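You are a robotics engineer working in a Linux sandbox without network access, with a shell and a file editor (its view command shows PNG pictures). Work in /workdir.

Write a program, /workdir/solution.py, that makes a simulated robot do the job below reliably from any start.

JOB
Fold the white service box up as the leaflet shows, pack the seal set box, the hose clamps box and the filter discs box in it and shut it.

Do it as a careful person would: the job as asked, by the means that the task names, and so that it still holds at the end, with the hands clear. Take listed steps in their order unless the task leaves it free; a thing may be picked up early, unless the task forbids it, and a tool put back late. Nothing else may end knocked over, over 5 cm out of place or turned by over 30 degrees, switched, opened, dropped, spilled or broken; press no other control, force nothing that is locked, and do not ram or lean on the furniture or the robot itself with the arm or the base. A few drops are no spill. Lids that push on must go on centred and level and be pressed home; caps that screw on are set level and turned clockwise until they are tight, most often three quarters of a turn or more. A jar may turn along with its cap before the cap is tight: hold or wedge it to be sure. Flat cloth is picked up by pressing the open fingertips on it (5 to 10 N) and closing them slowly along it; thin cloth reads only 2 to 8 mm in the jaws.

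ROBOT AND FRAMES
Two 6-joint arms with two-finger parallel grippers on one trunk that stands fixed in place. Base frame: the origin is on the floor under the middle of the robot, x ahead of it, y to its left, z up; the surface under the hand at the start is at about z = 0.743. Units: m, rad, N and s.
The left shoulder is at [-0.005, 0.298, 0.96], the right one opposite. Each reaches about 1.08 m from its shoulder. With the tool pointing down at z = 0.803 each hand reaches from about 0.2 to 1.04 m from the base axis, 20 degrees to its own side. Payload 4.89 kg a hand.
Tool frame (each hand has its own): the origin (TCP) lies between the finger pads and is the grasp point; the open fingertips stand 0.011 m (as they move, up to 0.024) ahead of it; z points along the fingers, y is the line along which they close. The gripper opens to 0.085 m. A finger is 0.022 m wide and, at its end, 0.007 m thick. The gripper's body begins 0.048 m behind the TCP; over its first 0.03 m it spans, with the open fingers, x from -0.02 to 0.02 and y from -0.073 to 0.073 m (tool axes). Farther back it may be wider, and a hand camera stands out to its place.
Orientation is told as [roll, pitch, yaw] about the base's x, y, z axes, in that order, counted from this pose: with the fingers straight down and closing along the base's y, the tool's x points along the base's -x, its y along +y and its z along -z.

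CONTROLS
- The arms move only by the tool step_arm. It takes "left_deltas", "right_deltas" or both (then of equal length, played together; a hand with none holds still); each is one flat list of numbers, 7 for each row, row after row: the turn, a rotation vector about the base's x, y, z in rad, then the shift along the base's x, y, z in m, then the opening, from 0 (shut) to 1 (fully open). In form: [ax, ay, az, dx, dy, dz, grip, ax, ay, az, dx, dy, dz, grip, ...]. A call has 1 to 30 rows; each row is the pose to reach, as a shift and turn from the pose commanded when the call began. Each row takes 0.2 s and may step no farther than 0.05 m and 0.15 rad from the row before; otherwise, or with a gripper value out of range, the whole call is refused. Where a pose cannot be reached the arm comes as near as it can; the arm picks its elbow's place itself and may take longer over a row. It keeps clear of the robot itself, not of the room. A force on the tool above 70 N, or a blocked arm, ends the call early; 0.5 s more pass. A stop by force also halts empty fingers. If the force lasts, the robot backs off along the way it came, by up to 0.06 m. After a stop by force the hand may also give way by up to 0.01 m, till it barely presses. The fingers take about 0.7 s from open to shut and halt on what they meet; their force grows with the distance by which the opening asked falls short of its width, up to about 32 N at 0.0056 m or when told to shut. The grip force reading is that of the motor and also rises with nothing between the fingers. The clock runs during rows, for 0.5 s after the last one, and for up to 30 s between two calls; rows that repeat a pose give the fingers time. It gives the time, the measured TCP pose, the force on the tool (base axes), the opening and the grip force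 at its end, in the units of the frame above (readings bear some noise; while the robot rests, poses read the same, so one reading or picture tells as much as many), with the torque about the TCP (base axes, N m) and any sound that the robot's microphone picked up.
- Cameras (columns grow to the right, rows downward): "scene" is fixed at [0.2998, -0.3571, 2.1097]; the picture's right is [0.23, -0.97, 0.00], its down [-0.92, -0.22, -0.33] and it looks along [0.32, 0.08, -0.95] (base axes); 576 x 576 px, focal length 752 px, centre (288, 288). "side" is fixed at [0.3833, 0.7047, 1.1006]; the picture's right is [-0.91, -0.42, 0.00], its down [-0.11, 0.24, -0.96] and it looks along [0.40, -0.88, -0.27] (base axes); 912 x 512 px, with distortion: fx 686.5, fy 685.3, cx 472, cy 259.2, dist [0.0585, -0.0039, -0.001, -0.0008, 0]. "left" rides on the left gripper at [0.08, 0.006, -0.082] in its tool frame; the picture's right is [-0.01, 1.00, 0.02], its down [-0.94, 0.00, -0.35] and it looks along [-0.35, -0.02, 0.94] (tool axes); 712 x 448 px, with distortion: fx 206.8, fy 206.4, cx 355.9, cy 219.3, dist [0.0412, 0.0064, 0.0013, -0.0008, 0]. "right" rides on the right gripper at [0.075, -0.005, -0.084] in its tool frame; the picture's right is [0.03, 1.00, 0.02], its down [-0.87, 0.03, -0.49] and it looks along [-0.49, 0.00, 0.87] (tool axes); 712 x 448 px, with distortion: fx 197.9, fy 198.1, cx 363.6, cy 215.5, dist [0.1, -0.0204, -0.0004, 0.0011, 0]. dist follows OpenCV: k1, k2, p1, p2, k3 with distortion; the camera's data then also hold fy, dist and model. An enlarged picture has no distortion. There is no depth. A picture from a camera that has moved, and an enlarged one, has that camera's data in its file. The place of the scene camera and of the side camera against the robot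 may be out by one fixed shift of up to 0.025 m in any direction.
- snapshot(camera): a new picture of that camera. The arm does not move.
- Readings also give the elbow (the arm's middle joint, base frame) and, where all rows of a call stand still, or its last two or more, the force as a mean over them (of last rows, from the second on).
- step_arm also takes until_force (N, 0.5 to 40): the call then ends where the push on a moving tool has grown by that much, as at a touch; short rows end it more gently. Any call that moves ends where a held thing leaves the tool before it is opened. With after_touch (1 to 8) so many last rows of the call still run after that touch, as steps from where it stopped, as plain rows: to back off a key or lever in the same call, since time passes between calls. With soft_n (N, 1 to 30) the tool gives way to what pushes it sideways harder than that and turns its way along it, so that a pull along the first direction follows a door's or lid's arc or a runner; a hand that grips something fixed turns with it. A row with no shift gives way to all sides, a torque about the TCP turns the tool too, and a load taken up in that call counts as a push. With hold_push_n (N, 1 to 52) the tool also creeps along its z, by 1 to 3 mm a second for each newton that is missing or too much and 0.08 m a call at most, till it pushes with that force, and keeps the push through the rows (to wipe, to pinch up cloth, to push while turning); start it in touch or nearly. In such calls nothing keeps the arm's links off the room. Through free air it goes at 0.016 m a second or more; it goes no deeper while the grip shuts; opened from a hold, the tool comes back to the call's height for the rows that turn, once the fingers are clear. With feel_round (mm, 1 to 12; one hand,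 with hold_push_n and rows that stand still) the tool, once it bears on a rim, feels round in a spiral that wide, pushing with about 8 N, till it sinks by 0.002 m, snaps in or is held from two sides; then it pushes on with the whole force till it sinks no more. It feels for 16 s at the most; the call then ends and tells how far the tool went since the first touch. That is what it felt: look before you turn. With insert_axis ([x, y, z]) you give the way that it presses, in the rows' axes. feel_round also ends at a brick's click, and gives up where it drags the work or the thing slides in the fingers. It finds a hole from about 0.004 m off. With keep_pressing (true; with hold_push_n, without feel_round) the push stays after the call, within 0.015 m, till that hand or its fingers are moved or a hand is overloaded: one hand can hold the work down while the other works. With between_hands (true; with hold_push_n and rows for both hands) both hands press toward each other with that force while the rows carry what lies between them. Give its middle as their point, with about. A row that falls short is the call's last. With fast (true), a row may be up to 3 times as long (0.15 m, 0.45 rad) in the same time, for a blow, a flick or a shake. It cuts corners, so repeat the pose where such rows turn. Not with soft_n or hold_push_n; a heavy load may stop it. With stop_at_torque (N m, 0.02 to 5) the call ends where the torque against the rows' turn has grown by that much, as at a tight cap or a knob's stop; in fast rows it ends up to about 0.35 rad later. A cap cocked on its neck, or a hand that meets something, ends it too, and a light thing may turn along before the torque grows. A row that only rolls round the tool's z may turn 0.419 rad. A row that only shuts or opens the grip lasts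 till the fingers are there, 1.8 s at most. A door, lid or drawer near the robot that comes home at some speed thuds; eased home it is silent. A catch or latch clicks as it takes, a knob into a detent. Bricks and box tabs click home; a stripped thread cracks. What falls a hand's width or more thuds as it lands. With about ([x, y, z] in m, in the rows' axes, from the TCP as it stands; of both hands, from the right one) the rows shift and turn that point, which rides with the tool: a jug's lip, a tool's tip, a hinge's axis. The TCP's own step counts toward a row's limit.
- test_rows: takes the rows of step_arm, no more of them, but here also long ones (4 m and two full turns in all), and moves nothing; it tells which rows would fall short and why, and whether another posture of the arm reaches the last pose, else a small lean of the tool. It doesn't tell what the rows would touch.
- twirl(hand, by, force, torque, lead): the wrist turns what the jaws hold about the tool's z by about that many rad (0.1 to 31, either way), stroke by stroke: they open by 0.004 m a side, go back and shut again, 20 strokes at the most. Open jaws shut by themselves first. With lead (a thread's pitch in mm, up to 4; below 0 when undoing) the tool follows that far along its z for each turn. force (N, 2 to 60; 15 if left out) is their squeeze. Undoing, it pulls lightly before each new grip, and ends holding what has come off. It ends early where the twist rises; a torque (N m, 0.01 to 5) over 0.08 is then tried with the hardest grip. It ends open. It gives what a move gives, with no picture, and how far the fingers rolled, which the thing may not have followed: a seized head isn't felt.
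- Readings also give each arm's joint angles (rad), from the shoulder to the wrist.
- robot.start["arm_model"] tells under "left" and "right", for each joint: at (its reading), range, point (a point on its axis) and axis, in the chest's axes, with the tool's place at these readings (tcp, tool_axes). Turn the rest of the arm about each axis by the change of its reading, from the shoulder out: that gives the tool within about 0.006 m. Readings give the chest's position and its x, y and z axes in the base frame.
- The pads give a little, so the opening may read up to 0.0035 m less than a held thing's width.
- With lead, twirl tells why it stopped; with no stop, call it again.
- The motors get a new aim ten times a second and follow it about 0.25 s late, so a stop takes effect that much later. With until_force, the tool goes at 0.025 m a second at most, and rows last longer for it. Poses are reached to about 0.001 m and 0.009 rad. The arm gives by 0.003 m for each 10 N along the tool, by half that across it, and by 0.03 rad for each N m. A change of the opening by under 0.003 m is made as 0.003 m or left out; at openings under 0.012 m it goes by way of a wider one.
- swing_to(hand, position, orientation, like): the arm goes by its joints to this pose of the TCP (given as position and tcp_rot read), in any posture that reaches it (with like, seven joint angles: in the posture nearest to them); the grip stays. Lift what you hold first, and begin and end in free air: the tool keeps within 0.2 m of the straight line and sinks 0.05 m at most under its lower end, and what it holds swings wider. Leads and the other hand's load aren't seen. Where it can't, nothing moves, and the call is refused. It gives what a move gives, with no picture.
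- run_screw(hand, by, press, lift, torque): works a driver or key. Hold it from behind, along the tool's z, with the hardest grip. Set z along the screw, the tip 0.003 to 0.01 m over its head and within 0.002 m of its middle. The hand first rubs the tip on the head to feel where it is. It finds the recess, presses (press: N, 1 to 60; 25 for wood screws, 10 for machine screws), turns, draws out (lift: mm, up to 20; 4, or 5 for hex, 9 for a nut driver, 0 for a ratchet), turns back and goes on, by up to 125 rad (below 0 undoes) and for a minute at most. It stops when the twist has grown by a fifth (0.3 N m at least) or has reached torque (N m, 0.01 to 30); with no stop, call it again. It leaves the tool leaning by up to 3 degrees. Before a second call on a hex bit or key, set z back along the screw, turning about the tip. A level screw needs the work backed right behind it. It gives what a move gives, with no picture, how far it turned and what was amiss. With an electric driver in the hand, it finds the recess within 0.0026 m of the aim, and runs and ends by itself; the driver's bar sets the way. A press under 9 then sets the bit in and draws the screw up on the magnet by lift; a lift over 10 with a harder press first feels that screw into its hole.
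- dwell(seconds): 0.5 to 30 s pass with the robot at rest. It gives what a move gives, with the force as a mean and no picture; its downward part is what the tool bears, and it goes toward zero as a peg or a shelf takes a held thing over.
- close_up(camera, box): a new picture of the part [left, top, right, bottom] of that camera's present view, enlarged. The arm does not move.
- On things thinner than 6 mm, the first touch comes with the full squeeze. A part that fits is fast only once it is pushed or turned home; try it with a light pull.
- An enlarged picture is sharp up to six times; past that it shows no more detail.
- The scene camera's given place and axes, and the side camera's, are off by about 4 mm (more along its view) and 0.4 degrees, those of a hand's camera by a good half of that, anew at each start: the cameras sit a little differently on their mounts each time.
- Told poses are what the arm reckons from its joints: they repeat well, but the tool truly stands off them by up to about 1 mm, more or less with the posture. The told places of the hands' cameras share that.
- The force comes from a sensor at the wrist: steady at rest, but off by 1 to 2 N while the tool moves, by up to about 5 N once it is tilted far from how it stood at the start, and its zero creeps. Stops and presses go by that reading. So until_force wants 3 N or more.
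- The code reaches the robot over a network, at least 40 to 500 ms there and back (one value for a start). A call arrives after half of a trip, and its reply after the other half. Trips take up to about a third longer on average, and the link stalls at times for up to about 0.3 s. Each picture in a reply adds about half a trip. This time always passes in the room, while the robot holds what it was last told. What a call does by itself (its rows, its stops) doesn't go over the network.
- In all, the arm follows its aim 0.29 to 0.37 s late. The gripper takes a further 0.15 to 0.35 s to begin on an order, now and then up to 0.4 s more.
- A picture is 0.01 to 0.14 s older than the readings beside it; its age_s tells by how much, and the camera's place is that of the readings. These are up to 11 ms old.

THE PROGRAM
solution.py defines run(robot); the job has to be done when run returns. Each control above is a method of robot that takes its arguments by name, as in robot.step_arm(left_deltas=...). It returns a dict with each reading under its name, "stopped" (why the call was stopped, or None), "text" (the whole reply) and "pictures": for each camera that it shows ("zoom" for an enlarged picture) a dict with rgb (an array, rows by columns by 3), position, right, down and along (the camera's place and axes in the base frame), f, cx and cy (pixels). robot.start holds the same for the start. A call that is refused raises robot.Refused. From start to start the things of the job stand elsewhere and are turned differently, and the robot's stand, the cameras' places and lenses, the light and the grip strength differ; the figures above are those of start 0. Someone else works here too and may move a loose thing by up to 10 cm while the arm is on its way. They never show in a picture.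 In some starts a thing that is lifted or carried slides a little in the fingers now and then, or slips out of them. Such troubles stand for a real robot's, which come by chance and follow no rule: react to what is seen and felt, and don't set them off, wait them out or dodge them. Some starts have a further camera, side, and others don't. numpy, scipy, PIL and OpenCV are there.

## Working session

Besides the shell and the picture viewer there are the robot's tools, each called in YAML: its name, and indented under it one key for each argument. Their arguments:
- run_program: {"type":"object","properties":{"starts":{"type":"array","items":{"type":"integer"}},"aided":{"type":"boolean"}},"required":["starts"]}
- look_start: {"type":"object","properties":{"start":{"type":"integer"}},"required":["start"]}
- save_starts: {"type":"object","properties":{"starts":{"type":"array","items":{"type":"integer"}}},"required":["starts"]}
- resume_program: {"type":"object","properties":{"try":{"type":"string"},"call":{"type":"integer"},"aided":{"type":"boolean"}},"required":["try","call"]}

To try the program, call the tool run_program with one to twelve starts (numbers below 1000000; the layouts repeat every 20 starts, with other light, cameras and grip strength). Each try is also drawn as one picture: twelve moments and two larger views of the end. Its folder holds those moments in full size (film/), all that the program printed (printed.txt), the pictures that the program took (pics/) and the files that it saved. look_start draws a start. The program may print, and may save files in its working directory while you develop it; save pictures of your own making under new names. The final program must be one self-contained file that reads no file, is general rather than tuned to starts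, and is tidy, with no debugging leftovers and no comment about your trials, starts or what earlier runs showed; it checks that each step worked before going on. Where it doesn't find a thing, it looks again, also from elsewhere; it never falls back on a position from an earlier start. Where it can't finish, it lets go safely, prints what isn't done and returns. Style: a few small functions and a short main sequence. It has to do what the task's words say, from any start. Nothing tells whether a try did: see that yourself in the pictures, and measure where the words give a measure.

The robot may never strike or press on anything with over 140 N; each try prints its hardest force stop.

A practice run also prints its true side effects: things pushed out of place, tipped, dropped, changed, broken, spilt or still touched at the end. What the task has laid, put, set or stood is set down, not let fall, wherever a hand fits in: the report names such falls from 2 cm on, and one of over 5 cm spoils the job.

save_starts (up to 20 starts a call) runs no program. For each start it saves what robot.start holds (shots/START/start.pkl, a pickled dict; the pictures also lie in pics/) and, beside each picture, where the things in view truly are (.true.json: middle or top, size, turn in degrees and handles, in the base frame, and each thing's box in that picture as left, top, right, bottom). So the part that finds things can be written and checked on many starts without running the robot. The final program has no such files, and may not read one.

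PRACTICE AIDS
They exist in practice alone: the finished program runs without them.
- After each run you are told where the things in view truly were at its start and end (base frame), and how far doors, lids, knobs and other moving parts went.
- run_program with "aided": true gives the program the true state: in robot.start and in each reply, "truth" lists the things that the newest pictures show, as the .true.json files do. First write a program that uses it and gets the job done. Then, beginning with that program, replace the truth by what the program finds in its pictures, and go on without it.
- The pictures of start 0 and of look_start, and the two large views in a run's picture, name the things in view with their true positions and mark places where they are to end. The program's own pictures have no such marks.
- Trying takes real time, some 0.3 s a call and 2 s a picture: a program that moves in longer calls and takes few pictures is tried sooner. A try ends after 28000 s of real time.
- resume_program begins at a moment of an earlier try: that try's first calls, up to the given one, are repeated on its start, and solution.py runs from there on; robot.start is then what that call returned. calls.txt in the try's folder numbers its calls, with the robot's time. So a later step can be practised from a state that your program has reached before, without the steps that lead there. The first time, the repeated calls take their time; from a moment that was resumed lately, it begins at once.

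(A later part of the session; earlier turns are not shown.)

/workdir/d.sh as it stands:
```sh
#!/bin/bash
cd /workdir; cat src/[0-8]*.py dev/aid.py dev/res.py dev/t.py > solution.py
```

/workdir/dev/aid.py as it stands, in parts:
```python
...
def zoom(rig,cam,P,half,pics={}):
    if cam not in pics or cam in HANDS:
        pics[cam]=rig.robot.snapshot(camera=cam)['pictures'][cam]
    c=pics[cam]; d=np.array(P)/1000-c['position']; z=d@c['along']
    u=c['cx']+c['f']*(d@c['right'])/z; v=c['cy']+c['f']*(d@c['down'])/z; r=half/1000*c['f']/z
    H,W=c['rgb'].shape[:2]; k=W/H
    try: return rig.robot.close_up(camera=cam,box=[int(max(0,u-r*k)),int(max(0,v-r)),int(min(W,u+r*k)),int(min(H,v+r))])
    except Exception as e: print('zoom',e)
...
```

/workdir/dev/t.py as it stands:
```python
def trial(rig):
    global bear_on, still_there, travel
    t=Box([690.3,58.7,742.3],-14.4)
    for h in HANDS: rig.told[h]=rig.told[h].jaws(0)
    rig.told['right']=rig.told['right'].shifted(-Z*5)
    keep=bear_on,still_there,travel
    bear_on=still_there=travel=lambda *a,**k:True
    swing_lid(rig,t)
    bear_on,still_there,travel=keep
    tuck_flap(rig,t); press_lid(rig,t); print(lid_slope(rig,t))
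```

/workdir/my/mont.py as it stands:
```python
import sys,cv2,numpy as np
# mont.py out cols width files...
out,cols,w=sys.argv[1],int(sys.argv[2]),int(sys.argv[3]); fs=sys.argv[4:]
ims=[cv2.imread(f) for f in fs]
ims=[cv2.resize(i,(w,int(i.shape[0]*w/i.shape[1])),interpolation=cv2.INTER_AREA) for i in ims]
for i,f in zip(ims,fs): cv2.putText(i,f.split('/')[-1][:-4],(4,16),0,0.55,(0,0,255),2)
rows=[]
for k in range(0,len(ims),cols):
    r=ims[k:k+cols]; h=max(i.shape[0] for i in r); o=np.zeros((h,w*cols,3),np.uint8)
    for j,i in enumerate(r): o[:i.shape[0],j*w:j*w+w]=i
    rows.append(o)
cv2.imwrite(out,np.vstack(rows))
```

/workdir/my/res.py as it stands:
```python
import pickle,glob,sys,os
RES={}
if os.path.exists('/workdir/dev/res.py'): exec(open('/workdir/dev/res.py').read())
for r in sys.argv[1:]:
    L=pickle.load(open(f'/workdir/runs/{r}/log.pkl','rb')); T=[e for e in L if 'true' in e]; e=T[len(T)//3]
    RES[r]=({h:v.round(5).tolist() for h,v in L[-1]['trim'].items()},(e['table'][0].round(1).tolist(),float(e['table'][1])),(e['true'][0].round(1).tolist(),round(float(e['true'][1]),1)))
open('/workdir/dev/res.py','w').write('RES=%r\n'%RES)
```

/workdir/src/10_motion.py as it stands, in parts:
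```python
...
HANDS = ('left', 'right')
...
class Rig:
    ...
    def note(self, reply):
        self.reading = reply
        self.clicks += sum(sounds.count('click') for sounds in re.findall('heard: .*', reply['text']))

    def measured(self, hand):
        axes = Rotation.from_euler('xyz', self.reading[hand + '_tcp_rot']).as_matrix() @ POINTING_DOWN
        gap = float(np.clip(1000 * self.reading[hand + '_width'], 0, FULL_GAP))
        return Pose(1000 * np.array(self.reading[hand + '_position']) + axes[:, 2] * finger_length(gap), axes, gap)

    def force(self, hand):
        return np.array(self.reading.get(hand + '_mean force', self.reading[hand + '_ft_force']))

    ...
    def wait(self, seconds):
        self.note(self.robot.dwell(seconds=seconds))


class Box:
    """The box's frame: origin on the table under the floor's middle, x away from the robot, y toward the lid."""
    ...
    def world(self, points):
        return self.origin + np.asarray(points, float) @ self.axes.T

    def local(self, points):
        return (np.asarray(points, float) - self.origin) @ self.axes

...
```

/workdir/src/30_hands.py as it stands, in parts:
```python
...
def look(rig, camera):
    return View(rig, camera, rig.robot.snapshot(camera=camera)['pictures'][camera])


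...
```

View /workdir/my/a.png

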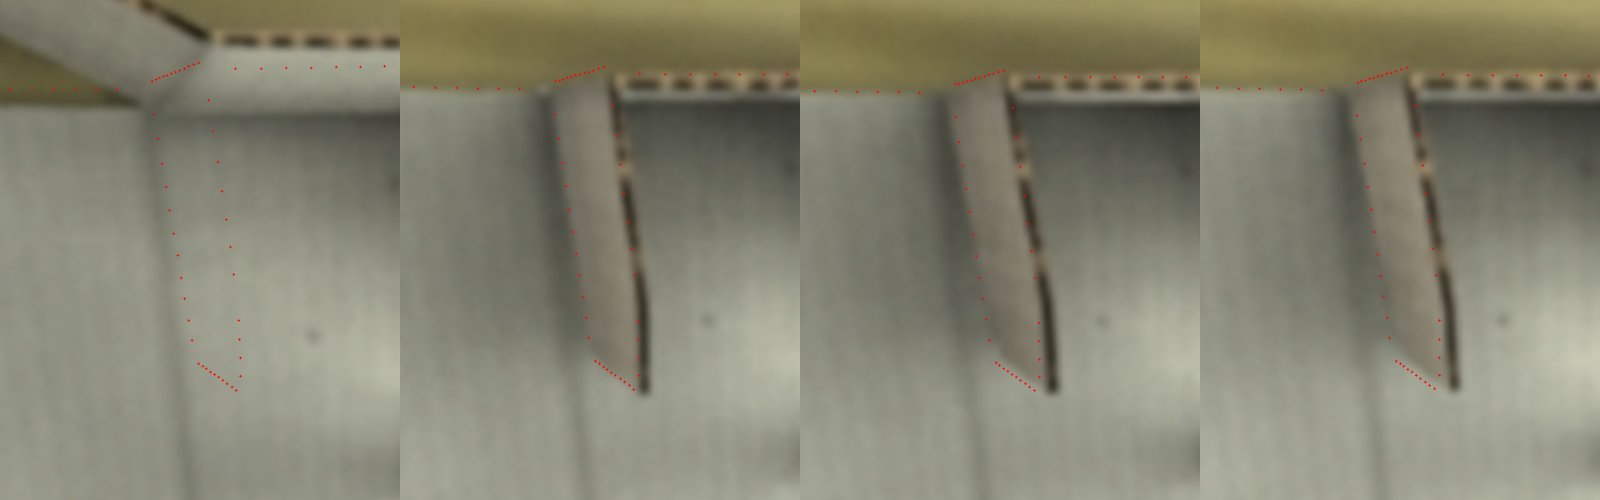

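```bash
cd /workdir && echo "trial=None" > dev/t.py && ./d.sh && cat src/25_table.py src/35_survey.py
```

```text
def woodenness(view, box, points):
    """1 where these places have the hue of the table around the flat blank, 0 where they have the card's."""
    hue = lambda places: view.colours(places) @ [[1, 0], [-1, 1], [0, -1]]
    rim = OUTLINE + OUTWARD * 25
    card = np.nanmedian(hue(box.world(rim * [0.4, 0.8, 2])), axis=0)
    around = hue(box.world(rim)) - card
    wood = np.nanmedian(around[around.sum(1) > np.nanpercentile(around.sum(1), 60)], axis=0)
    return (hue(points) - card) @ wood / (wood @ wood)


class Table(Box):
    """The table's frame, with its origin at the near left corner, and a map of the large things at its back."""

    def chart(self, box, views):
        grid = level_grid(self, np.arange(0, 700, 5), -np.arange(0, TABLE_WIDTH, 5))
        taken = (np.nanmean([woodenness(view, box, grid) for view in views], 0) < 0.55) & ~under_blank(box, grid)
        taken[:60] = False
        large = ndimage.binary_opening(ndimage.uniform_filter(taken * 1.0, 5) > 0.5, iterations=8)
        taken = np.logical_or.accumulate(ndimage.binary_dilation(large, iterations=8, mask=ndimage.binary_opening(taken)))
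        self.distances = 5 * ndimage.distance_transform_edt(~taken)

    def free(self, points):
        """How far these points lie from the things at the back."""
        rows, columns, _ = (self.local(points) / [5, -5, 1]).T
        return ndimage.map_coordinates(self.distances, [rows, columns], order=0, mode='nearest')


def under_blank(box, grid):
    covered = np.any([panel.covers(box.local(grid.reshape(-1, 3))) for panel in PANELS.values()], 0)
    return ndimage.binary_dilation(covered.reshape(grid.shape[:2]), iterations=3)


def find_table(box, views):
    """The table, from its near edge and its left end; None where they don't show."""
    grid = level_grid(Box(box.origin, 0), np.arange(-800, 800, 4), np.arange(-1000, 1000, 4))
    blank = under_blank(box, grid)
    woods = [np.where(blank, np.nan, np.clip(woodenness(view, box, grid), 0.15, 1.6)) for view in views]
    slopes = np.nan_to_num(np.nanmean([slopes_of(wood / 2) for wood in woods], 0))

    def lines(heading, offsets, span):
        """How much more wooden it gets across each of some parallel lines."""
        inward, along = turn(Z, heading).T[:2, :2]
        rows, columns = np.rint((offsets[:, None, None] * inward + span[:, None] * along) / 4 + [200, 250]).astype(int).T
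        return (slopes[rows.clip(0, 399), columns.clip(0, 499)] @ inward).mean(0)

    def corner(heading):
        nears, lefts, span = np.arange(-370, 0, 3), np.arange(-850, -300, 3), np.arange(0, 520, 8)
        edge = lines(heading, nears, span) + 0.6 * np.abs(lines(heading, nears, -span))
        near = nears[edge.argmax()]
        end = lines(heading - 90, lefts, near + 10 + span * 0.6)
        return edge.max() * end.max(), heading, near, -lefts[end.argmax()]

    corners = [corner(heading) for heading in np.arange(-50, 50, 0.5)]
    score, heading, near, left = max(corners)
    rival = max(found[0] for found in corners if abs(found[1] - heading) > 5)
    print('table', round(score, 2), heading, near, left, 'ratio %.2f' % (score / rival))  #dbg
    return Table(box.origin + turn(Z, heading) @ [near, left, 0], heading) if score > 1.5 * rival else None


def find_blank(rig, views):
    """The flat blank's place that fits the hands' views best, and how well it does."""
    close = [view for view in views if view.camera in HANDS]
    guesses = [likeliest_blank(view, ROUGH_LEVEL) for view in views]
    scores = [align(rig, box, close, (24, 16, 10, 6, 4), height=5) for box in guesses]
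    print('blank', np.round(scores, 2).tolist())  #dbg
    return guesses[np.argmax(scores)]


def survey(rig):
    """Finds the blank and the table, and learns how the hands' cameras sit."""
    pictures = rig.robot.start['pictures']
    views = [View(rig, camera, pictures[camera]) for camera in ('scene', *HANDS)]
    for shift in (0, 90, -90):
        box = find_blank(rig, views)
        room = Box(box.world([0, 55, 0]), 0)
        over_blank = lambda hand: [look_at(rig, room, hand, Y * shift / 3, Z, camera, 250) for camera in (Y, -X, -Y)]
        views = over_blank('left')
        views += [look_at(rig, room, 'left', np.array([-100, y + shift, 0]), Z, camera, 350)
                  for y, camera in ((350, Y), (420, -X))]
        views += over_blank('right')
        agreed = align(rig, box, views, (24, 16, 10, 6, 3, 3), height=15, cameras=1)
        print('agreed', agreed, box.origin, box.heading, {hand: (rig.trim[hand] * np.repeat([1, 57.3], 3)).round(2).tolist() for hand in HANDS})  #dbg
        rig.table = find_table(box, views) if agreed > 0.55 else None
        if rig.table:
            views.append(look_down(rig, 180, -850))
            rig.table.chart(box, views)
            return box, views
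        views = [views[-1], look(rig, 'scene')]
        look_at(rig, room, 'right', -Y * 350, Z, -X, 300)
    raise Failed('the flat box or the edges of the table were not found')


def spare_room(rig, box, cartons):
    """The least room that the arms have to spare while they fold the blank at this place."""
    wrists = {box.lid_hand: both_halves((190, 125), (154, 233), (164, 342), (0, 480)),
              box.front_hand: both_halves((190, -125), (167, -15), (0, -290), (0, 100))}
    flat = lambda points: box.world(np.column_stack([points, np.zeros(len(points))]))
    reaches = np.concatenate([np.hypot(*(flat(wrists[hand]) - ARM_BASE[hand]).T[:2]) for hand in HANDS])
    rooms = (reaches - 280, 900 - reaches, [rig.room(box.pose([x, y, 70])) for x, y in wrists['right']],
             rig.table.free(flat([(220, y) for y in range(-170, 330, 50)])),
             -rig.table.local(flat([(0, -240), (0, 370)]))[:, 1],
             *[carton.distance(flat([(0, -242), *OUTLINE[:, :2]])) for carton in cartons])
    box.rooms = np.array([min(room) for room in rooms])  #dbg
    return np.concatenate(rooms).min()


def slide_blank(rig, box, goal):
    """Pushes the flat blank to a place with fingers in two opposite notches, which also feel the table's height."""
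    angle = (goal.heading - box.heading + 180) % 360 - 180
    side = min((1, -1), key=lambda side: abs(box.axes @ [side * 107, 140, 0] @ goal.axes[:, 0]))
    notch = lambda place, hand: place.pose(box.side_of(hand)[1] * np.array([side * 106.5, 141.5, 0]))
    for hand in (box.front_hand, box.lid_hand):
        bear_on(rig, box, hand, notch(box, hand), 8)
    if not still_there(rig, box):
        return
    box.origin[2] = goal.origin[2] = np.median([box.origin[2], *[rig.measured(hand).tip[2] + 0.3 for hand in HANDS]])
    print('level', [rig.measured(hand).tip[2] for hand in HANDS])  #dbg
    way = goal.origin - box.origin
    way += 5 * way / (np.linalg.norm(way) + 2)
    places = [Box(box.origin + way * share - Z, box.heading + angle * min(1, 1.5 * share))
              for share in np.linspace(0, 1, 30)]
    rig.follow({hand: [notch(place, hand) for place in places] for hand in HANDS})
    rep(rig, 'slid', box)  #dbg
    rig.follow({hand: [notch(places[-1], hand).shifted(Z * z) for z in (3, 9, 20, 50)] for hand in HANDS})
    box.place(goal.origin, goal.heading)


def make_room(rig, box, views):
    """Slides the blank to where the arms have the most room for folding it."""
    cartons = cartons_on_table(rig, box, views[-1]).values()
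    heading = rig.table.heading + 180 * (cos(box.heading - rig.table.heading) < 0)
    places = [Box(rig.table.world([x, y, 0]), heading) for x in (120, 180, 200, 220) for y in range(-650, -250, 10)]
    goal, first = max(places, key=lambda place: spare_room(rig, place, cartons)), Box(box.origin, box.heading)
    print('goal', rig.table.local(goal.origin), goal.rooms)  #dbg
    for _ in range(4):
        slide_blank(rig, box, goal)
        first.origin[2] = rig.table.origin[2] = box.origin[2]
        align(rig, first, views, (4, 3, 3, 3), cameras=3)
        stand_by(rig, goal, box.lid_hand)
        inspect(rig, box, box.front_hand, 40)
        if np.linalg.norm(box.origin - goal.origin) < 10 and cos(box.heading - goal.heading) > cos(3):
            return
    raise Failed('the flat box could not be slid into place')
```

run_program:
  starts: [133,135]
  aided: true

```text
start 133: the program ran to its end; ended at 1380 s after 484 calls; force stops 0; side effects: none; picture: runs/104_start133/film.png
truly, at the start (base frame, m): white service box middle [0.744, 0.125, 0.732], turned -2.0 degrees; seal set box middle [0.673, -0.241, 0.74], turned -151.0 degrees; white service box inside top [0.744, 0.127, 0.733], turned -2.0 degrees; hose clamps box middle [0.9, -0.269, 0.739], turned -39.0 degrees; filter discs box middle [0.767, -0.209, 0.739], turned 77.0 degrees; white service box left side middle [0.62, 0.129, 0.732], turned to -0.0 degrees (shut 90.0, open 0.0); white service box left back ear middle [0.623, 0.231, 0.732], turned to 0.0 degrees (shut 90.0, open 0.0); white service box left front ear middle [0.617, 0.026, 0.732], turned to -0.0 degrees (shut 90.0, open 0.0); white service box left lid wing middle [0.638, 0.345, 0.732], turned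 to 0.0 degrees (shut 90.0, open 0.0); white service box back wall middle [0.747, 0.234, 0.732], turned to -0.0 degrees (shut 90.0, open 0.0); white service box front wall middle [0.741, 0.016, 0.732], turned to -0.0 degrees (shut 90.0, open 0.0); white service box wall top middle [0.739, -0.02, 0.732], turned to -0.0 degrees (shut 90.0, open 0.0); white service box lid middle [0.75, 0.338, 0.732], turned to -0.0 degrees (shut 90.0, open 0.0); white service box inner wall middle [0.738, -0.055, 0.732], turned to -0.0 degrees (shut 90.0, open 0.0); white service box right side middle [0.868, 0.122, 0.732], turned to -0.0 degrees (shut 90.0, open 0.0)
truly, at the end (base frame, m): white service box middle [0.654, 0.098, 0.732], turned 6.0 degrees; seal set box middle [0.604, 0.095, 0.743], turned -83.0 degrees; white service box inside top [0.654, 0.1, 0.733], turned 6.0 degrees; hose clamps box middle [0.678, 0.137, 0.742], turned 7.0 degrees; filter discs box middle [0.682, 0.077, 0.742], turned -84.0 degrees; white service box lid middle [0.653, 0.105, 0.794], turned to 94.3 degrees (shut 90.0, open 0.0); white service box back wall middle [0.645, 0.176, 0.764], turned to 88.2 degrees (shut 90.0, open 0.0); white service box left back ear middle [0.584, 0.164, 0.764], turned to 89.6 degrees (shut 90.0, open 0.0); white service box right back ear middle [0.708, 0.178, 0.764], turned to 89.6 degrees (shut 90.0, open 0.0); white service box left lid wing middle [0.568, 0.093, 0.769], turned to 91.9 degrees (shut 90.0, open 0.0); white service box wall top middle [0.662, 0.025, 0.797], turned to 90.9 degrees (shut 90.0, open 0.0); white service box right lid wing middle [0.739, 0.113, 0.769], turned to 91.5 degrees (shut 90.0, open 0.0); white service box left side middle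 [0.563, 0.088, 0.764], turned to 89.7 degrees (shut 90.0, open 0.0); white service box right side middle [0.745, 0.109, 0.764], turned to 89.7 degrees (shut 90.0, open 0.0); white service box lid flap middle [0.661, 0.034, 0.763], turned to 85.6 degrees (shut 90.0, open 0.0); white service box inner wall middle [0.662, 0.029, 0.765], turned to 88.5 degrees (shut 90.0, open 0.0)
truly, parts that move: white service box left side turns from 90 (shut) to 0 (open) degrees: -0 at the start, -0 to 151.6 on the way, 89.7 at the end; white service box left back ear turns from 90 (shut) to 0 (open) degrees: 0 at the start, -46.1 to 160.2 on the way, 89.6 at the end; white service box left front ear turns from 90 (shut) to 0 (open) degrees: -0 at the start, -46.1 to 160.3 on the way, 89.6 at the end; white service box left lid wing turns from 90 (shut) to 0 (open) degrees: 0 at the start, 0 to 162 on the way, 91.9 at the end; white service box back wall turns from 90 (shut) to 0 (open) degrees: -0 at the start, -0 to 90.5 on the way, 88.2 at the end; white service box front wall turns from 90 (shut) to 0 (open) degrees: -0 at the start, -0 to 90.5 on the way, 89.6 at the end; white service box wall top turns from 90 (shut) to 0 (open) degrees: -0 at the start, -0 to 97 on the way, 90.9 at the end; white service box lid turns from 90 (shut) to 0 (open) degrees: -0 at the start, -0 to 94.4 on the way, 94.3 at the end

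start 135: the program ran to its end; ended at 458 s after 154 calls; force stops 0; side effects: none; picture: runs/104_start135/film.png
truly, at the start (base frame, m): white service box middle [0.576, 0.096, 0.733], turned 158.0 degrees; seal set box middle [0.482, -0.33, 0.74], turned -141.0 degrees; white service box inside top [0.576, 0.095, 0.734], turned 158.0 degrees; hose clamps box middle [0.524, -0.446, 0.74], turned 78.0 degrees; filter discs box middle [0.652, -0.414, 0.74], turned 48.0 degrees; white service box right side middle [0.461, 0.143, 0.733], turned to -0.0 degrees (shut 90.0, open 0.0); white service box back wall middle [0.535, -0.005, 0.733], turned to -0.0 degrees (shut 90.0, open 0.0); white service box front wall middle [0.618, 0.197, 0.733], turned to -0.0 degrees (shut 90.0, open 0.0); white service box right back ear middle [0.423, 0.048, 0.733], turned to 0.0 degrees (shut 90.0, open 0.0); white service box right front ear middle [0.5, 0.238, 0.733], turned to -0.0 degrees (shut 90.0, open 0.0); white service box wall top middle [0.631, 0.231, 0.733], turned to -0.0 degrees (shut 90.0, open 0.0); white service box left side middle [0.691, 0.049, 0.733], turned to -0.0 degrees (shut 90.0, open 0.0); white service box left back ear middle [0.652, -0.046, 0.733], turned to 0.0 degrees (shut 90.0, open 0.0); white service box left front ear middle [0.73, 0.144, 0.733], turned to -0.0 degrees (shut 90.0, open 0.0); white service box inner wall middle [0.645, 0.263, 0.733], turned to -0.0 degrees (shut 90.0, open 0.0); white service box lid middle [0.496, -0.101, 0.733], turned to 0.0 degrees (shut 90.0, open 0.0)
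truly, at the end (base frame, m): white service box middle [0.54, 0.213, 0.733], turned -178.0 degrees; seal set box middle [0.482, -0.33, 0.74], turned -141.0 degrees; white service box inside top [0.54, 0.211, 0.734], turned -178.0 degrees; hose clamps box middle [0.524, -0.446, 0.74], turned 78.0 degrees; filter discs box middle [0.652, -0.414, 0.74], turned 48.0 degrees; white service box left back ear middle [0.606, 0.143, 0.766], turned to 93.2 degrees (shut 90.0, open 0.0); white service box right back ear middle [0.48, 0.141, 0.765], turned to 96.9 degrees (shut 90.0, open 0.0); white service box right front ear middle [0.475, 0.282, 0.765], turned to 92.1 degrees (shut 90.0, open 0.0); white service box left front ear middle [0.6, 0.286, 0.766], turned to 93.2 degrees (shut 90.0, open 0.0); white service box right side middle [0.448, 0.209, 0.765], turned to 89.6 degrees (shut 90.0, open 0.0); white service box left side middle [0.633, 0.216, 0.765], turned to 87.9 degrees (shut 90.0, open 0.0); white service box back wall middle [0.544, 0.103, 0.733], turned to 0.0 degrees (shut 90.0, open 0.0); white service box lid middle [0.548, -0.001, 0.733], turned to -0.0 degrees (shut 90.0, open 0.0); white service box front wall middle [0.536, 0.322, 0.733], turned to 0.0 degrees (shut 90.0, open 0.0); white service box wall top middle [0.534, 0.358, 0.733], turned to -0.0 degrees (shut 90.0, open 0.0); white service box right lid wing middle [0.437, -0.008, 0.733], turned to 0.0 degrees (shut 90.0, open 0.0)
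truly, parts that move: white service box right side turns from 90 (shut) to 0 (open) degrees: -0 at the start, -0 to 152 on the way, 89.6 at the end; white service box back wall turns from 90 (shut) to 0 (open) degrees: -0 at the start, -0 to -0 on the way, 0 at the end; white service box front wall turns from 90 (shut) to 0 (open) degrees: -0 at the start, -0 to -0 on the way, 0 at the end; white service box right back ear turns from 90 (shut) to 0 (open) degrees: 0 at the start, -47.7 to 161.7 on the way, 96.9 at the end; white service box right front ear turns from 90 (shut) to 0 (open) degrees: -0 at the start, -47.8 to 158.2 on the way, 92.1 at the end; white service box wall top turns from 90 (shut) to 0 (open) degrees: -0 at the start, -0 to -0 on the way, -0 at the end; white service box left side turns from 90 (shut) to 0 (open) degrees: -0 at the start, -0 to 149.6 on the way, 87.9 at the end; white service box left back ear turns from 90 (shut) to 0 (open) degrees: 0 at the start, -38 to 160.2 on the way, 93.2 at the end
```

```bash
cd /workdir && grep -E 'look fit|agreed|level|goal|table|try|rival' runs/104_start135/printed.txt | cut -c1-150; echo; grep -E 'agreed|^level|goal|table|try|rival|!|bear' runs/104_start133/printed.txt | cut -c1-170; grep -A12 '\] level' runs/104_start133/printed.txt | sed 's/B=.*//' | cut -c1-170
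```

```text
agreed 0.9093217265143272 [576.5  96.8 729.6] 157.75003081439814 {'left': [-1.85, -0.5, 0.37, -0.03, -0.17, 0.07], 'right': [1.19, -1.22, -1.11, 0.07,
table 0.37 0.0 -235 475 ratio 5.37
goal [ 200. -360.    0.] [ 23.2  58.7  10.1  10.  120.  156.1 270.7 251. ]
level [np.float64(730.9139002903678), np.float64(730.9140921789095)]
[29] look fit 1.00 moved [-3.5 -0.4] err [-0.2 -0.2] 0.0
[37] look fit 0.99 moved [ 0.3 -0.3] err [ 0.1 -0.5] -0.0
[51] look fit 0.98 moved [-0.3  0.2] err [-0.1 -0.5] -0.0 side1 87/87 ear11 -17/-18 ear1-1 -18/-18
[58] look fit 1.00 moved [-0.2  0.1] err [-0.3 -0.3] 0.0
[72] look fit 0.96 moved [ 1.3 -0.4] err [-0.1 -0.3] -0.0 side-1 90/89 ear-11 -25/-24 ear-1-1 -23/-24
[79] look fit 0.96 moved [ 0.3 -0.3] err [ 0.2 -0.5] -0.0
[85] look fit 0.96 moved [ 0.2 -0.1] err [ 0.1 -0.7] -0.0 side1 80/79 ear1-1 93/93
[87] look fit 0.96 moved [0.1 0.2] err [ 0.2 -0.5] -0.0
[93] look fit 0.99 moved [0. 0.] err [ 0.1 -0.4] -0.0 side-1 82/81 ear-1-1 93/92
[101] look fit 0.89 moved [0.4 0.1] err [ 0.6 -0.3] 0.0
[109] look fit 0.93 moved [ 0.2 -0.1] err [ 0.6 -0.4] -0.0 side1 89/88 ear11 92/93
[111] look fit 0.89 moved [-0.1 -0.1] err [ 0.6 -0.4] -0.1
[119] look fit 0.89 moved [ 0.5 -0.1] err [ 1.  -0.5] -0.1 side-1 93/90 ear-11 -1/94
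The try to fold an ear in did not work.
[121] look fit 0.85 moved [-0.1 -0.1] err [ 0.9 -0.7] -0.1
[129] look fit 0.88 moved [0.  0.3] err [ 0.9 -0.4] -0.1 side-1 93/90 ear-11 -1/96
The try to fold an ear in did not work.
[131] look fit 0.86 moved [-0.  -0.3] err [ 0.9 -0.6] -0.1
[139] look fit 0.90 moved [-0.1  0.2] err [ 0.8 -0.4] -0.1 side-1 93/90 ear-11 -1/97
The try to fold an ear in did not work.
[141] look fit 0.86 moved [-0.1 -0.3] err [ 0.7 -0.7] -0.0
[149] look fit 0.90 moved [0.2 0.1] err [ 0.9 -0.7] -0.0 side-1 93/90 ear-11 -1/97
The try to fold an ear in did not work.

agreed 0.7421875 [743.4 125.2 725.6] -1.5919024052591035 {'left': [1.02, -3.1, -2.56, 0.15, 0.05, 0.06], 'right': [-0.77, -1.23, 0.76, 0.08, -0.05, -0.02]}
table 0.6 8.0 -214 565 ratio 4.61
goal [ 120. -580.    0.] [102.5 -24.  -16.8 111.  210.   62.9 181.2  71.6]
   bear 4.439392649204592
   bear 4.039536565563026
level [np.float64(729.6140921789096), np.float64(730.0139962346386)]
   ! 152 heard: click, click
[147] level t=470 FL [-1.4 -0.5 28.1] FR [ 0.3 -2.5  2. ] wt=81
[148] 250 t=475 FL [-1.3 -0.9 28. ] FR [2.  0.6 3.7] sL=90 sR=90 efL=90 efR=90 fw=89 wt=97 iw=60
[149] 10 t=482 FL [-1.6 -1.4 29. ] FR [ 1.5  7.7 -7.7] fw=90 wt=72 iw=102 
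[150] shut 9.299999999999999 t=484 FL [-2.4 -2.5 28.9] FR [ 0.4  0.7 -8.3] sL=89 sR=89 wt=78 iw=103 
[151] eased t=486 FL [-1.8 -3.4 28.2] FR [ 0.2  3.6 -2.7] iw=102
   ! 152 heard: click, click
[153] open t=491 FL [-1.6 -3.6 28. ] FR [ 0.6 -0.1  0.1] wt=81 iw=98
[158] pressed t=503 FL [ 0.4 -3.7 26.3] FR [-2.9 -0.6 34.8] wt=91 iw=88
[160] look fit 0.76 moved [-0.3 -0.4] err [-0.6  0.8] 0.0 front 100/90 top 97/91 inner 90/88
[167] look fit 0.92 moved [ 0.7 -0.5] err [ 0.3 -0.1] 0.1
   push -1.0 2.9 [-2.2  8.1  4.6]
[172] walked t=542 FL [2.9 7.5 0.2] FR [-3.  -1.2 29.1] 
[173] b30 t=549 FL [-0.7  1.4 -1.4] FR [-3.  -0.9 28.6] bw=12 flap=6
```

```bash
cd /workdir && cat my/dry.py my/fm.py; ls runs/103_start133/pics/*.png | xargs -n1 basename | tr '\n' ' ' | cut -c1-900; echo; sed -n 172,250p runs/103_start133/calls.txt | tr '\n' ';' | sed 's/ s step_arm//g'
```

```text
from off import *
import off
R=pickle.load(open('tables.pkl','rb')); R[16]=(np.array([300,639,748.]),12.5)
class Dry(Rig):
    def __init__(s,i):
        super().__init__(types.SimpleNamespace(start=pickle.load(open(f'/workdir/shots/{i}/start.pkl','rb')))); s.log=[]; s.tag=''
    def follow(s,ways,**o):
        for h,w in ways.items(): s.log+=[(s.tag,h,p) for p in w]; s.told[h]=w[-1]
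    def wait(s,t): pass
    def force(s,h): return np.zeros(3)
def bear(rig,box,hand,touch,n,height=140): travel(rig,box,hand,touch,height)
off.look=lambda *a:None; off.bear_on=bear; off.rep=lambda *a:None; off.print=lambda *a:None
RIGHT_BASE=ARM_BASE['right']
def reach(h,p):
    m=np.array([1,1 if h=='right' else -1,1]); C=(p.tcp-242*p.axes[:,2])*m; z=p.axes[:,2]*m
    x,y,_=C-RIGHT_BASE; aside=turn(Z,np.degrees(np.arctan2(y,x)-np.arcsin(134/np.hypot(x,y))))@Y
    W=C-134*aside-100*unit(np.cross(z,aside)); return np.linalg.norm(W-RIGHT_BASE)
def seq(rig,box):
    L,F=box.lid_hand,box.front_hand
    for h in HANDS: stand_by(rig,box,h)
    rig.log=[]
    def do(tag,*a): rig.tag=tag+''.join(str(x)[0] for x in a[:2]); getattr(off,tag)(rig,box,*a)
    for s in (1,-1): do('fold_side',s)
    do('look_at',F,np.zeros(3),leaning(-Y,20))
    for s in (1,-1): do('fold_ear',s,-1)
    do('stand_by',L); do('hold',F,0,-10,25)
    for s in (1,-1): do('fold_ear',s,1); do('square_up',L,s)
    do('look_at',L,np.zeros(3),leaning(Y,20))
    do('stand_by',F); do('hold',L,0,30,25); do('raise_front'); do('roll_over'); do('stand_by',L); do('raise_back'); do('lay_lid_down')
    for s in (1,-1): do('fold_wing',s)
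    do('fold_flap'); do('set_tray_down'); do('swing_lid'); do('tuck_flap'); do('press_lid')
if __name__=='__main__':
  rig=Dry(0); B={}
  for hd in (0,180):
    seq(rig,Box([0,0,0],hd)); B[hd]=rig.log[::2]
  for i in (0,1,7,9,14,16,15,19,3):
    T=Box(*R[i]); rig.table=T
    for yt in ((-380,-440) if i==15 else (-500,-580)):
        o=T.world([120,yt,0]); P=[(t,h,Pose(o+T.axes@p.tip,T.axes@p.axes,p.gap)) for t,h,p in B[180 if i==15 else 0]]
        f=lambda v:'%d %s'%v
        print(i,yt,o[:2].round(),'room',f(min((rig.room(p),t) for t,h,p in P if h=='right')),*['| %s %s, %s'%(H[0],f(max((reach(h,p),t) for t,h,p in P if h==H)),f(min((reach(h,p),t) for t,h,p in P if h==H))) for H in HANDS])
import sys; sys.path.insert(0,'/workdir/my')
from cal import *
S=[('side',1),('side',-1)]; EF=[('ear',1,-1),('ear',-1,-1)]; EB=[('ear',1,1),('ear',-1,1)]; W=[('wing',1),('wing',-1),'flap']
WH={'flat':S+['front','back'],'side':S+EF,'ears':S+EF,'back ears':S+EB,'held':['front','back'],'front':['front','top','inner'],'tray':['front','inner'],'back':['back','lid'],'laid':W,'wings':W,'ready':['back','lid']+W}
for run in sys.argv[1:]:
    lev,rig,V=calibrated(run)
    for v in V:
        if v.e.get('tag') not in list(WH): continue
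        o,h,f=v.e['true']; b=Box(o,h); b.folds=dict(f); align(v.rig,b,[v]); out=[]; t0=time.time()
        for n in WH[v.e['tag']]:
            names=[n] if n[0]=='side' else family(n); A=np.arange(-45,125,1.5) if n[0]=='ear' else np.arange(0,125,1.5)
            sc=np.array([agreement(v,b,{**f,n:a},names) for a in A]); a=A[sc.argmax()]
            out.append('%s %.0f/%.0f(%.2f %.2f)%s'%(''.join(map(str,n)),a,f[n],sc.max(),sc[abs(A-a)>12].max(),'!' if abs(a-f[n])>5 else ''))
        print(run[-2:],v.e['tag'],Box(o,h).local(b.origin)[:2],' '.join(out))
000_left.png 000_right.png 000_scene.png 000_side.png 003_left.png 006_left.png 009_left.png 012_left.png 015_left.png 018_right.png 021_right.png 024_right.png 027_right.png 036_left.png 037_right.png 044_right.png 054_right.png 075_right.png 083_right.png 101_right.png 109_right.png 117_right.png 119_right.png 126_right.png 136_left.png 145_left.png 148_left.png 157_left.png 166_right.png 184_right.png 187_right.png 201_right.png 218_right.png 226_left.png 239_left.png 249_left.png 258_left.png 272_left.png 280_left.png 297_left.png 305_left.png 320_left.png 328_left.png 331_right.png 333_right.png 335_right.png 366_right.png 369_right.png 371_right.png 392_left.png 393_right.png 403_right.png 406_right.png 408_right.png 411_right.png 440_right.png 442_right.png 444_right.png 468_left.png 469_right.png 479_right.png 482_right.png 485_right.png 487_right.png 510_right.png 513_right.png 

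172 551.8;173 553.3;174 554.6;175 559.4;176 559.9 s snapshot;177 565.5;178 569.6;179 571.9;180 573.8;181 575.2;182 576.5;183 580.2;184 580.7 s snapshot;185 585.8;186 587.7;187 588.9;188 591.2;189 592.5;190 596.5;191 603.6;192 609.4;193 615.7;194 620.2;195 620.6 s snapshot;196 624.0;197 629.8;198 634.9;199 636.9;200 639.2;201 641.1;202 642.5;203 643.8;204 646.2;205 646.7 s snapshot;206 650.1;207 653.1;208 655.4;209 657.2;210 658.7;211 659.9;212 662.4;213 663.0 s snapshot;214 666.9;215 668.8;216 670.0;217 672.3;218 676.4;219 683.1;220 685.0;221 688.0;222 695.1;223 701.0 s dwell;224 704.1;225 707.4;226 707.8 s snapshot;227 710.5;228 713.6;229 715.9;230 717.7;231 719.2;232 720.4;233 722.9;234 723.3 s snapshot;235 727.2;236 729.1;237 730.4;238 732.8;239 734.0;240 735.2;241 739.4;242 746.3;243 748.1;244 751.4;245 758.4;246 764.4 s dwell;247 767.5;248 770.7;249 771.1 s snapshot;250 773.9;
```

```bash
cd /workdir && sed -n 126,177p runs/103_start133/calls.txt | tr '\n' ';' | sed 's/ s step_arm//g'; python3 my/mont.py my/a.png 2 712 runs/103_start133/pics/{184,187,201,218}_right.png
```

```text
126 399.1;127 400.5;128 401.8;129 405.6;130 406.0 s snapshot;131 411.4;132 413.2;133 415.5;134 416.7;135 421.0;136 428.0;137 430.3;138 432.1;139 436.0;140 443.1;141 446.1;142 450.0;143 454.9 s dwell;144 459.4;145 463.8;146 464.3 s snapshot;147 466.7;148 467.1 s snapshot;149 470.3;150 476.2;151 481.8;152 487.4;153 489.1;154 490.9;155 495.1;156 499.0;157 501.3;158 503.4;159 504.9;160 508.6;161 509.0 s snapshot;162 517.2;163 523.0;164 528.7;165 534.7;166 536.3;167 538.2;168 541.0;169 542.9;170 547.7;171 550.0;172 551.8;173 553.3;174 554.6;175 559.4;176 559.9 s snapshot;177 565.5;
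```

View /workdir/my/a.png

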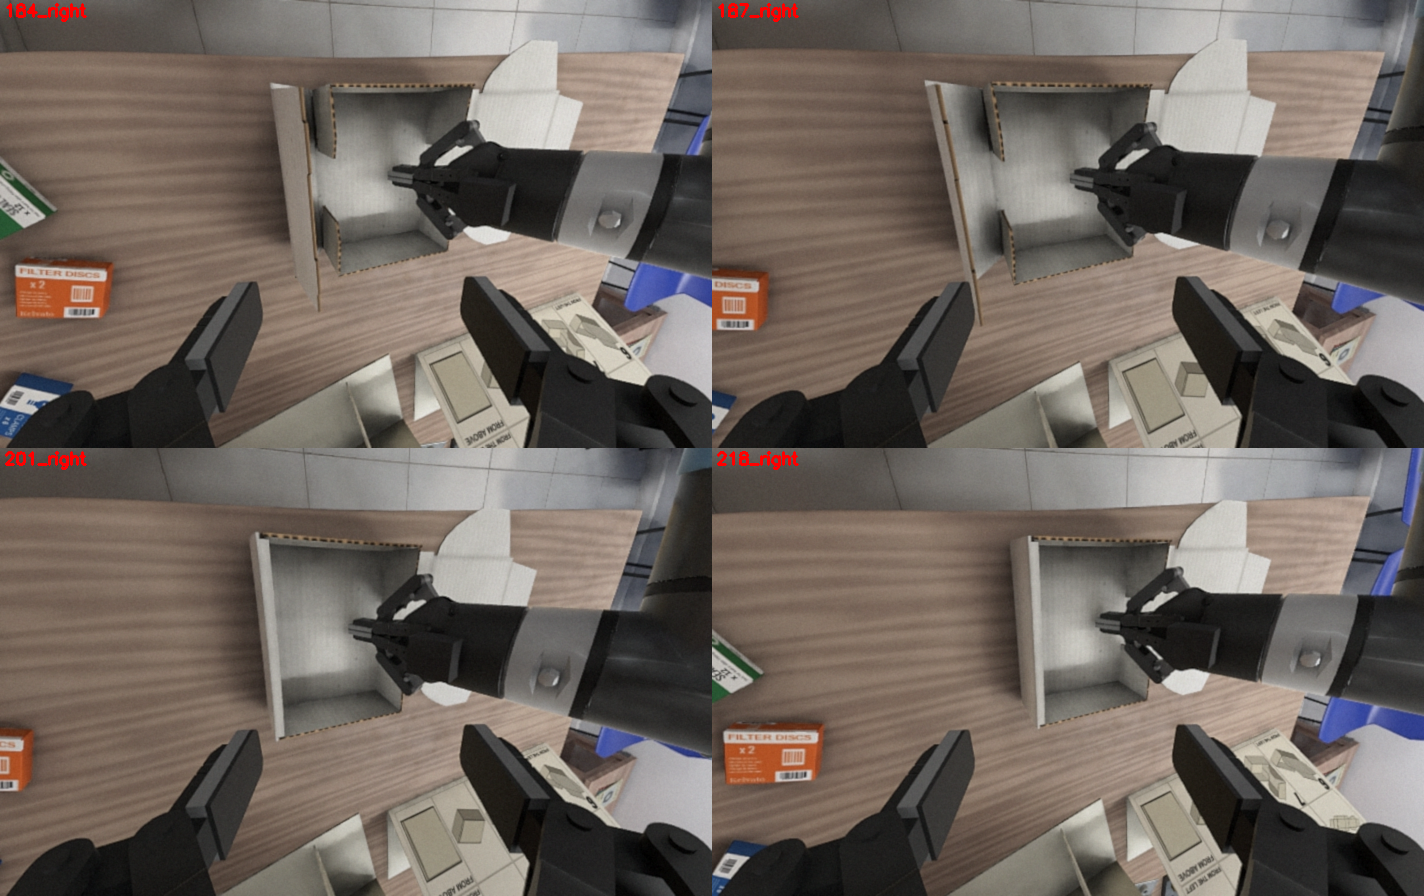

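```bash
cd /workdir && cat > dev/t.py <<'E'
def trial(rig):
    show=lambda r:print('\n'.join(l[:330] for l in r['text'].split('\n') if not any(w in l for w in ('joint angles','elbow:','chest','torque:','tcp_rot'))))
    show(rig.robot.start)
    rig.wait(1); print('after dwell',rig.force('left'),rig.measured('left').tip)
    rig.note(rig.robot.step_arm(left_deltas=[0,0,0,0,0,0,0]*2)); print('after null move',rig.force('left'),rig.measured('left').tip,rig.reading['stopped'])
E
./d.sh
```

```text
(no output)
```

resume_program:
  try: "103_start133"
  call: 155

```text
start 133: the program ran to its end; ended at 500 s after 3 calls; force stops 2, the hardest at 99 N; side effects: none; picture: runs/105_start133/film.png
truly, at the start (base frame, m): white service box middle [0.744, 0.125, 0.732], turned -2.0 degrees; seal set box middle [0.673, -0.241, 0.74], turned -151.0 degrees; white service box inside top [0.744, 0.127, 0.733], turned -2.0 degrees; hose clamps box middle [0.9, -0.269, 0.739], turned -39.0 degrees; filter discs box middle [0.767, -0.209, 0.739], turned 77.0 degrees; white service box left side middle [0.62, 0.129, 0.732], turned to -0.0 degrees (shut 90.0, open 0.0); white service box left back ear middle [0.623, 0.231, 0.732], turned to 0.0 degrees (shut 90.0, open 0.0); white service box left front ear middle [0.617, 0.026, 0.732], turned to -0.0 degrees (shut 90.0, open 0.0); white service box left lid wing middle [0.638, 0.345, 0.732], turned to 0.0 degrees (shut 90.0, open 0.0); white service box back wall middle [0.747, 0.234, 0.732], turned to -0.0 degrees (shut 90.0, open 0.0); white service box front wall middle [0.741, 0.016, 0.732], turned to -0.0 degrees (shut 90.0, open 0.0); white service box wall top middle [0.739, -0.02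, 0.732], turned to -0.0 degrees (shut 90.0, open 0.0); white service box lid middle [0.75, 0.338, 0.732], turned to -0.0 degrees (shut 90.0, open 0.0); white service box inner wall middle [0.738, -0.055, 0.732], turned to -0.0 degrees (shut 90.0, open 0.0); white service box right side middle [0.868, 0.122, 0.732], turned to -0.0 degrees (shut 90.0, open 0.0)
truly, at the end (base frame, m): white service box middle [0.658, 0.087, 0.732], turned 4.0 degrees; seal set box middle [0.673, -0.241, 0.74], turned -151.0 degrees; white service box inside top [0.658, 0.088, 0.733], turned 4.0 degrees; hose clamps box middle [0.9, -0.269, 0.739], turned -39.0 degrees; filter discs box middle [0.767, -0.209, 0.739], turned 77.0 degrees; white service box left back ear middle [0.591, 0.154, 0.764], turned to 92.9 degrees (shut 90.0, open 0.0); white service box right back ear middle [0.715, 0.163, 0.765], turned to 92.9 degrees (shut 90.0, open 0.0); white service box back wall middle [0.65, 0.196, 0.732], turned to -0.0 degrees (shut 90.0, open 0.0); white service box left side middle [0.567, 0.08, 0.764], turned to 89.5 degrees (shut 90.0, open 0.0); white service box right side middle [0.75, 0.093, 0.764], turned to 89.4 degrees (shut 90.0, open 0.0); white service box inner wall middle [0.663, 0.017, 0.764], turned to 86.8 degrees (shut 90.0, open 0.0); white service box wall top middle [0.663, 0.013, 0.797], turned to 92.6 degrees (shut 90.0, open 0.0); white service box front wall middle [0.664, 0.01, 0.764], turned to 89.6 degrees (shut 90.0, open 0.0); white service box left front ear middle [0.601, 0.009, 0.764], turned to 89.6 degrees (shut 90.0, open 0.0); white service box right front ear middle [0.726, 0.018, 0.765], turned to 89.6 degrees (shut 90.0, open 0.0); white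 service box lid middle [0.643, 0.299, 0.732], turned to 0.0 degrees (shut 90.0, open 0.0)
truly, parts that move: white service box left side turns from 90 (shut) to 0 (open) degrees: -0 at the start, -0 to 152.4 on the way, 89.5 at the end; white service box left back ear turns from 90 (shut) to 0 (open) degrees: 0 at the start, -49.2 to 159.9 on the way, 92.9 at the end; white service box left front ear turns from 90 (shut) to 0 (open) degrees: -0 at the start, -49.3 to 159.5 on the way, 89.6 at the end; white service box left lid wing turns from 90 (shut) to 0 (open) degrees: 0 at the start, 0 to 0 on the way, 0 at the end; white service box back wall turns from 90 (shut) to 0 (open) degrees: -0 at the start, -1 to 2.3 on the way, -0 at the end; white service box front wall turns from 90 (shut) to 0 (open) degrees: -0 at the start, -0 to 90.5 on the way, 89.6 at the end; white service box wall top turns from 90 (shut) to 0 (open) degrees: -0 at the start, -0 to 97.9 on the way, 92.6 at the end; white service box lid turns from 90 (shut) to 0 (open) degrees: -0 at the start, -0 to 1.4 on the way, 0 at the end
```

```bash
cd /workdir && grep -v '^ *$' runs/105_*/printed.txt | cut -c1-340
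```

```text
clock: 495.1
left_position: [0.6537, 0.1176, 0.7877]
left_ft_force: [0.3, -0.9, -1.8]
left_mean force: [0.46, -0.89, -1.79]
left_width: 0.0
left_gripper_force: 73.4
right_position: [0.6777, -0.1288, 0.9834]
right_ft_force: [0.7, 0.0, -0.1]
right_mean force: [0.22, 0.03, -0.19]
right_width: 0.0
right_gripper_force: 73.7
right joints allow a turn about the tool's z of: [2.967, -2.967]
stops so far: 2, the hardest at 99 N
after dwell [ 0.4 -0.9 -1.8] [655.3 106.4 766.4]
after null move [ 0.5 -0.9 -1.8] [655.3 106.4 766.4] None
```

```bash
cd /workdir && cat > dev/t.py <<'E'
def trial(rig):
    show=lambda r:print(' | '.join(l[:330] for l in r['text'].split('\n') if not any(w in l for w in ('joint','elbow:','chest','torque:','gripper_force'))),r.get('stopped'))
    show(rig.robot.start)
    t=Box([658,87,730],4); print([t.local(rig.measured(h).tip) for h in HANDS])
    zoom(rig,'side',t.world([0,0,130]),170); look(rig,'right'); look(rig,'left')
E
./d.sh
```

```text
(no output)
```

resume_program:
  try: "103_start133"
  call: 152

```text
start 133: the program ran to its end; ended at 491 s after 5 calls; force stops 0; side effects: kit pack is still touched; kit pack front is still touched; kit pack inner is still touched; picture: runs/106_start133/film.png
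truly, at the start (base frame, m): white service box middle [0.744, 0.125, 0.732], turned -2.0 degrees; seal set box middle [0.673, -0.241, 0.74], turned -151.0 degrees; white service box inside top [0.744, 0.127, 0.733], turned -2.0 degrees; hose clamps box middle [0.9, -0.269, 0.739], turned -39.0 degrees; filter discs box middle [0.767, -0.209, 0.739], turned 77.0 degrees; white service box left side middle [0.62, 0.129, 0.732], turned to -0.0 degrees (shut 90.0, open 0.0); white service box left back ear middle [0.623, 0.231, 0.732], turned to 0.0 degrees (shut 90.0, open 0.0); white service box left front ear middle [0.617, 0.026, 0.732], turned to -0.0 degrees (shut 90.0, open 0.0); white service box left lid wing middle [0.638, 0.345, 0.732], turned to 0.0 degrees (shut 90.0, open 0.0); white service box back wall middle [0.747, 0.234, 0.732], turned to -0.0 degrees (shut 90.0, open 0.0); white service box front wall middle [0.741, 0.016, 0.732], turned to -0.0 degrees (shut 90.0, open 0.0); white service box wall top middle [0.739, -0.02, 0.732], turned to -0.0 degrees (shut 90.0, open 0.0); white service box lid middle [0.75, 0.338, 0.732], turned to -0.0 degrees (shut 90.0, open 0.0); white service box inner wall middle [0.738, -0.055, 0.732], turned to -0.0 degrees (shut 90.0, open 0.0); white service box right side middle [0.868, 0.122, 0.732], turned to -0.0 degrees (shut 90.0, open 0.0)
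truly, at the end (base frame, m): white service box middle [0.655, 0.096, 0.732], turned 6.0 degrees; seal set box middle [0.673, -0.241, 0.74], turned -151.0 degrees; white service box inside top [0.654, 0.097, 0.733], turned 6.0 degrees; hose clamps box middle [0.9, -0.269, 0.739], turned -39.0 degrees; filter discs box middle [0.767, -0.209, 0.739], turned 77.0 degrees; white service box inner wall middle [0.662, 0.029, 0.767], turned to 101.3 degrees (shut 90.0, open 0.0); white service box front wall middle [0.663, 0.019, 0.764], turned to 89.5 degrees (shut 90.0, open 0.0); white service box wall top middle [0.662, 0.022, 0.798], turned to 72.3 degrees (shut 90.0, open 0.0); white service box left front ear middle [0.601, 0.016, 0.764], turned to 89.6 degrees (shut 90.0, open 0.0); white service box right back ear middle [0.709, 0.173, 0.764], turned to 93.5 degrees (shut 90.0, open 0.0); white service box left back ear middle [0.585, 0.16, 0.764], turned to 93.5 degrees (shut 90.0, open 0.0); white service box back wall middle [0.643, 0.204, 0.732], turned to 0.0 degrees (shut 90.0, open 0.0); white service box right side middle [0.745, 0.105, 0.764], turned to 90.2 degrees (shut 90.0, open 0.0); white service box left side middle [0.564, 0.086, 0.764], turned to 90.3 degrees (shut 90.0, open 0.0); white service box lid middle [0.632, 0.308, 0.732], turned to -0.0 degrees (shut 90.0, open 0.0); white service box right lid wing middle [0.742, 0.323, 0.732], turned to 0.0 degrees (shut 90.0, open 0.0)
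truly, parts that move: white service box left side turns from 90 (shut) to 0 (open) degrees: -0 at the start, -0 to 152.4 on the way, 90.3 at the end; white service box left back ear turns from 90 (shut) to 0 (open) degrees: 0 at the start, -49.2 to 159.9 on the way, 93.5 at the end; white service box left front ear turns from 90 (shut) to 0 (open) degrees: -0 at the start, -49.3 to 159.5 on the way, 89.6 at the end; white service box left lid wing turns from 90 (shut) to 0 (open) degrees: 0 at the start, 0 to 0 on the way, 0 at the end; white service box back wall turns from 90 (shut) to 0 (open) degrees: -0 at the start, -0 to 0.2 on the way, 0 at the end; white service box front wall turns from 90 (shut) to 0 (open) degrees: -0 at the start, -0 to 90.5 on the way, 89.5 at the end; white service box wall top turns from 90 (shut) to 0 (open) degrees: -0 at the start, -0 to 97.9 on the way, 72.3 at the end; white service box lid turns from 90 (shut) to 0 (open) degrees: -0 at the start, -0 to -0 on the way, -0 at the end
```

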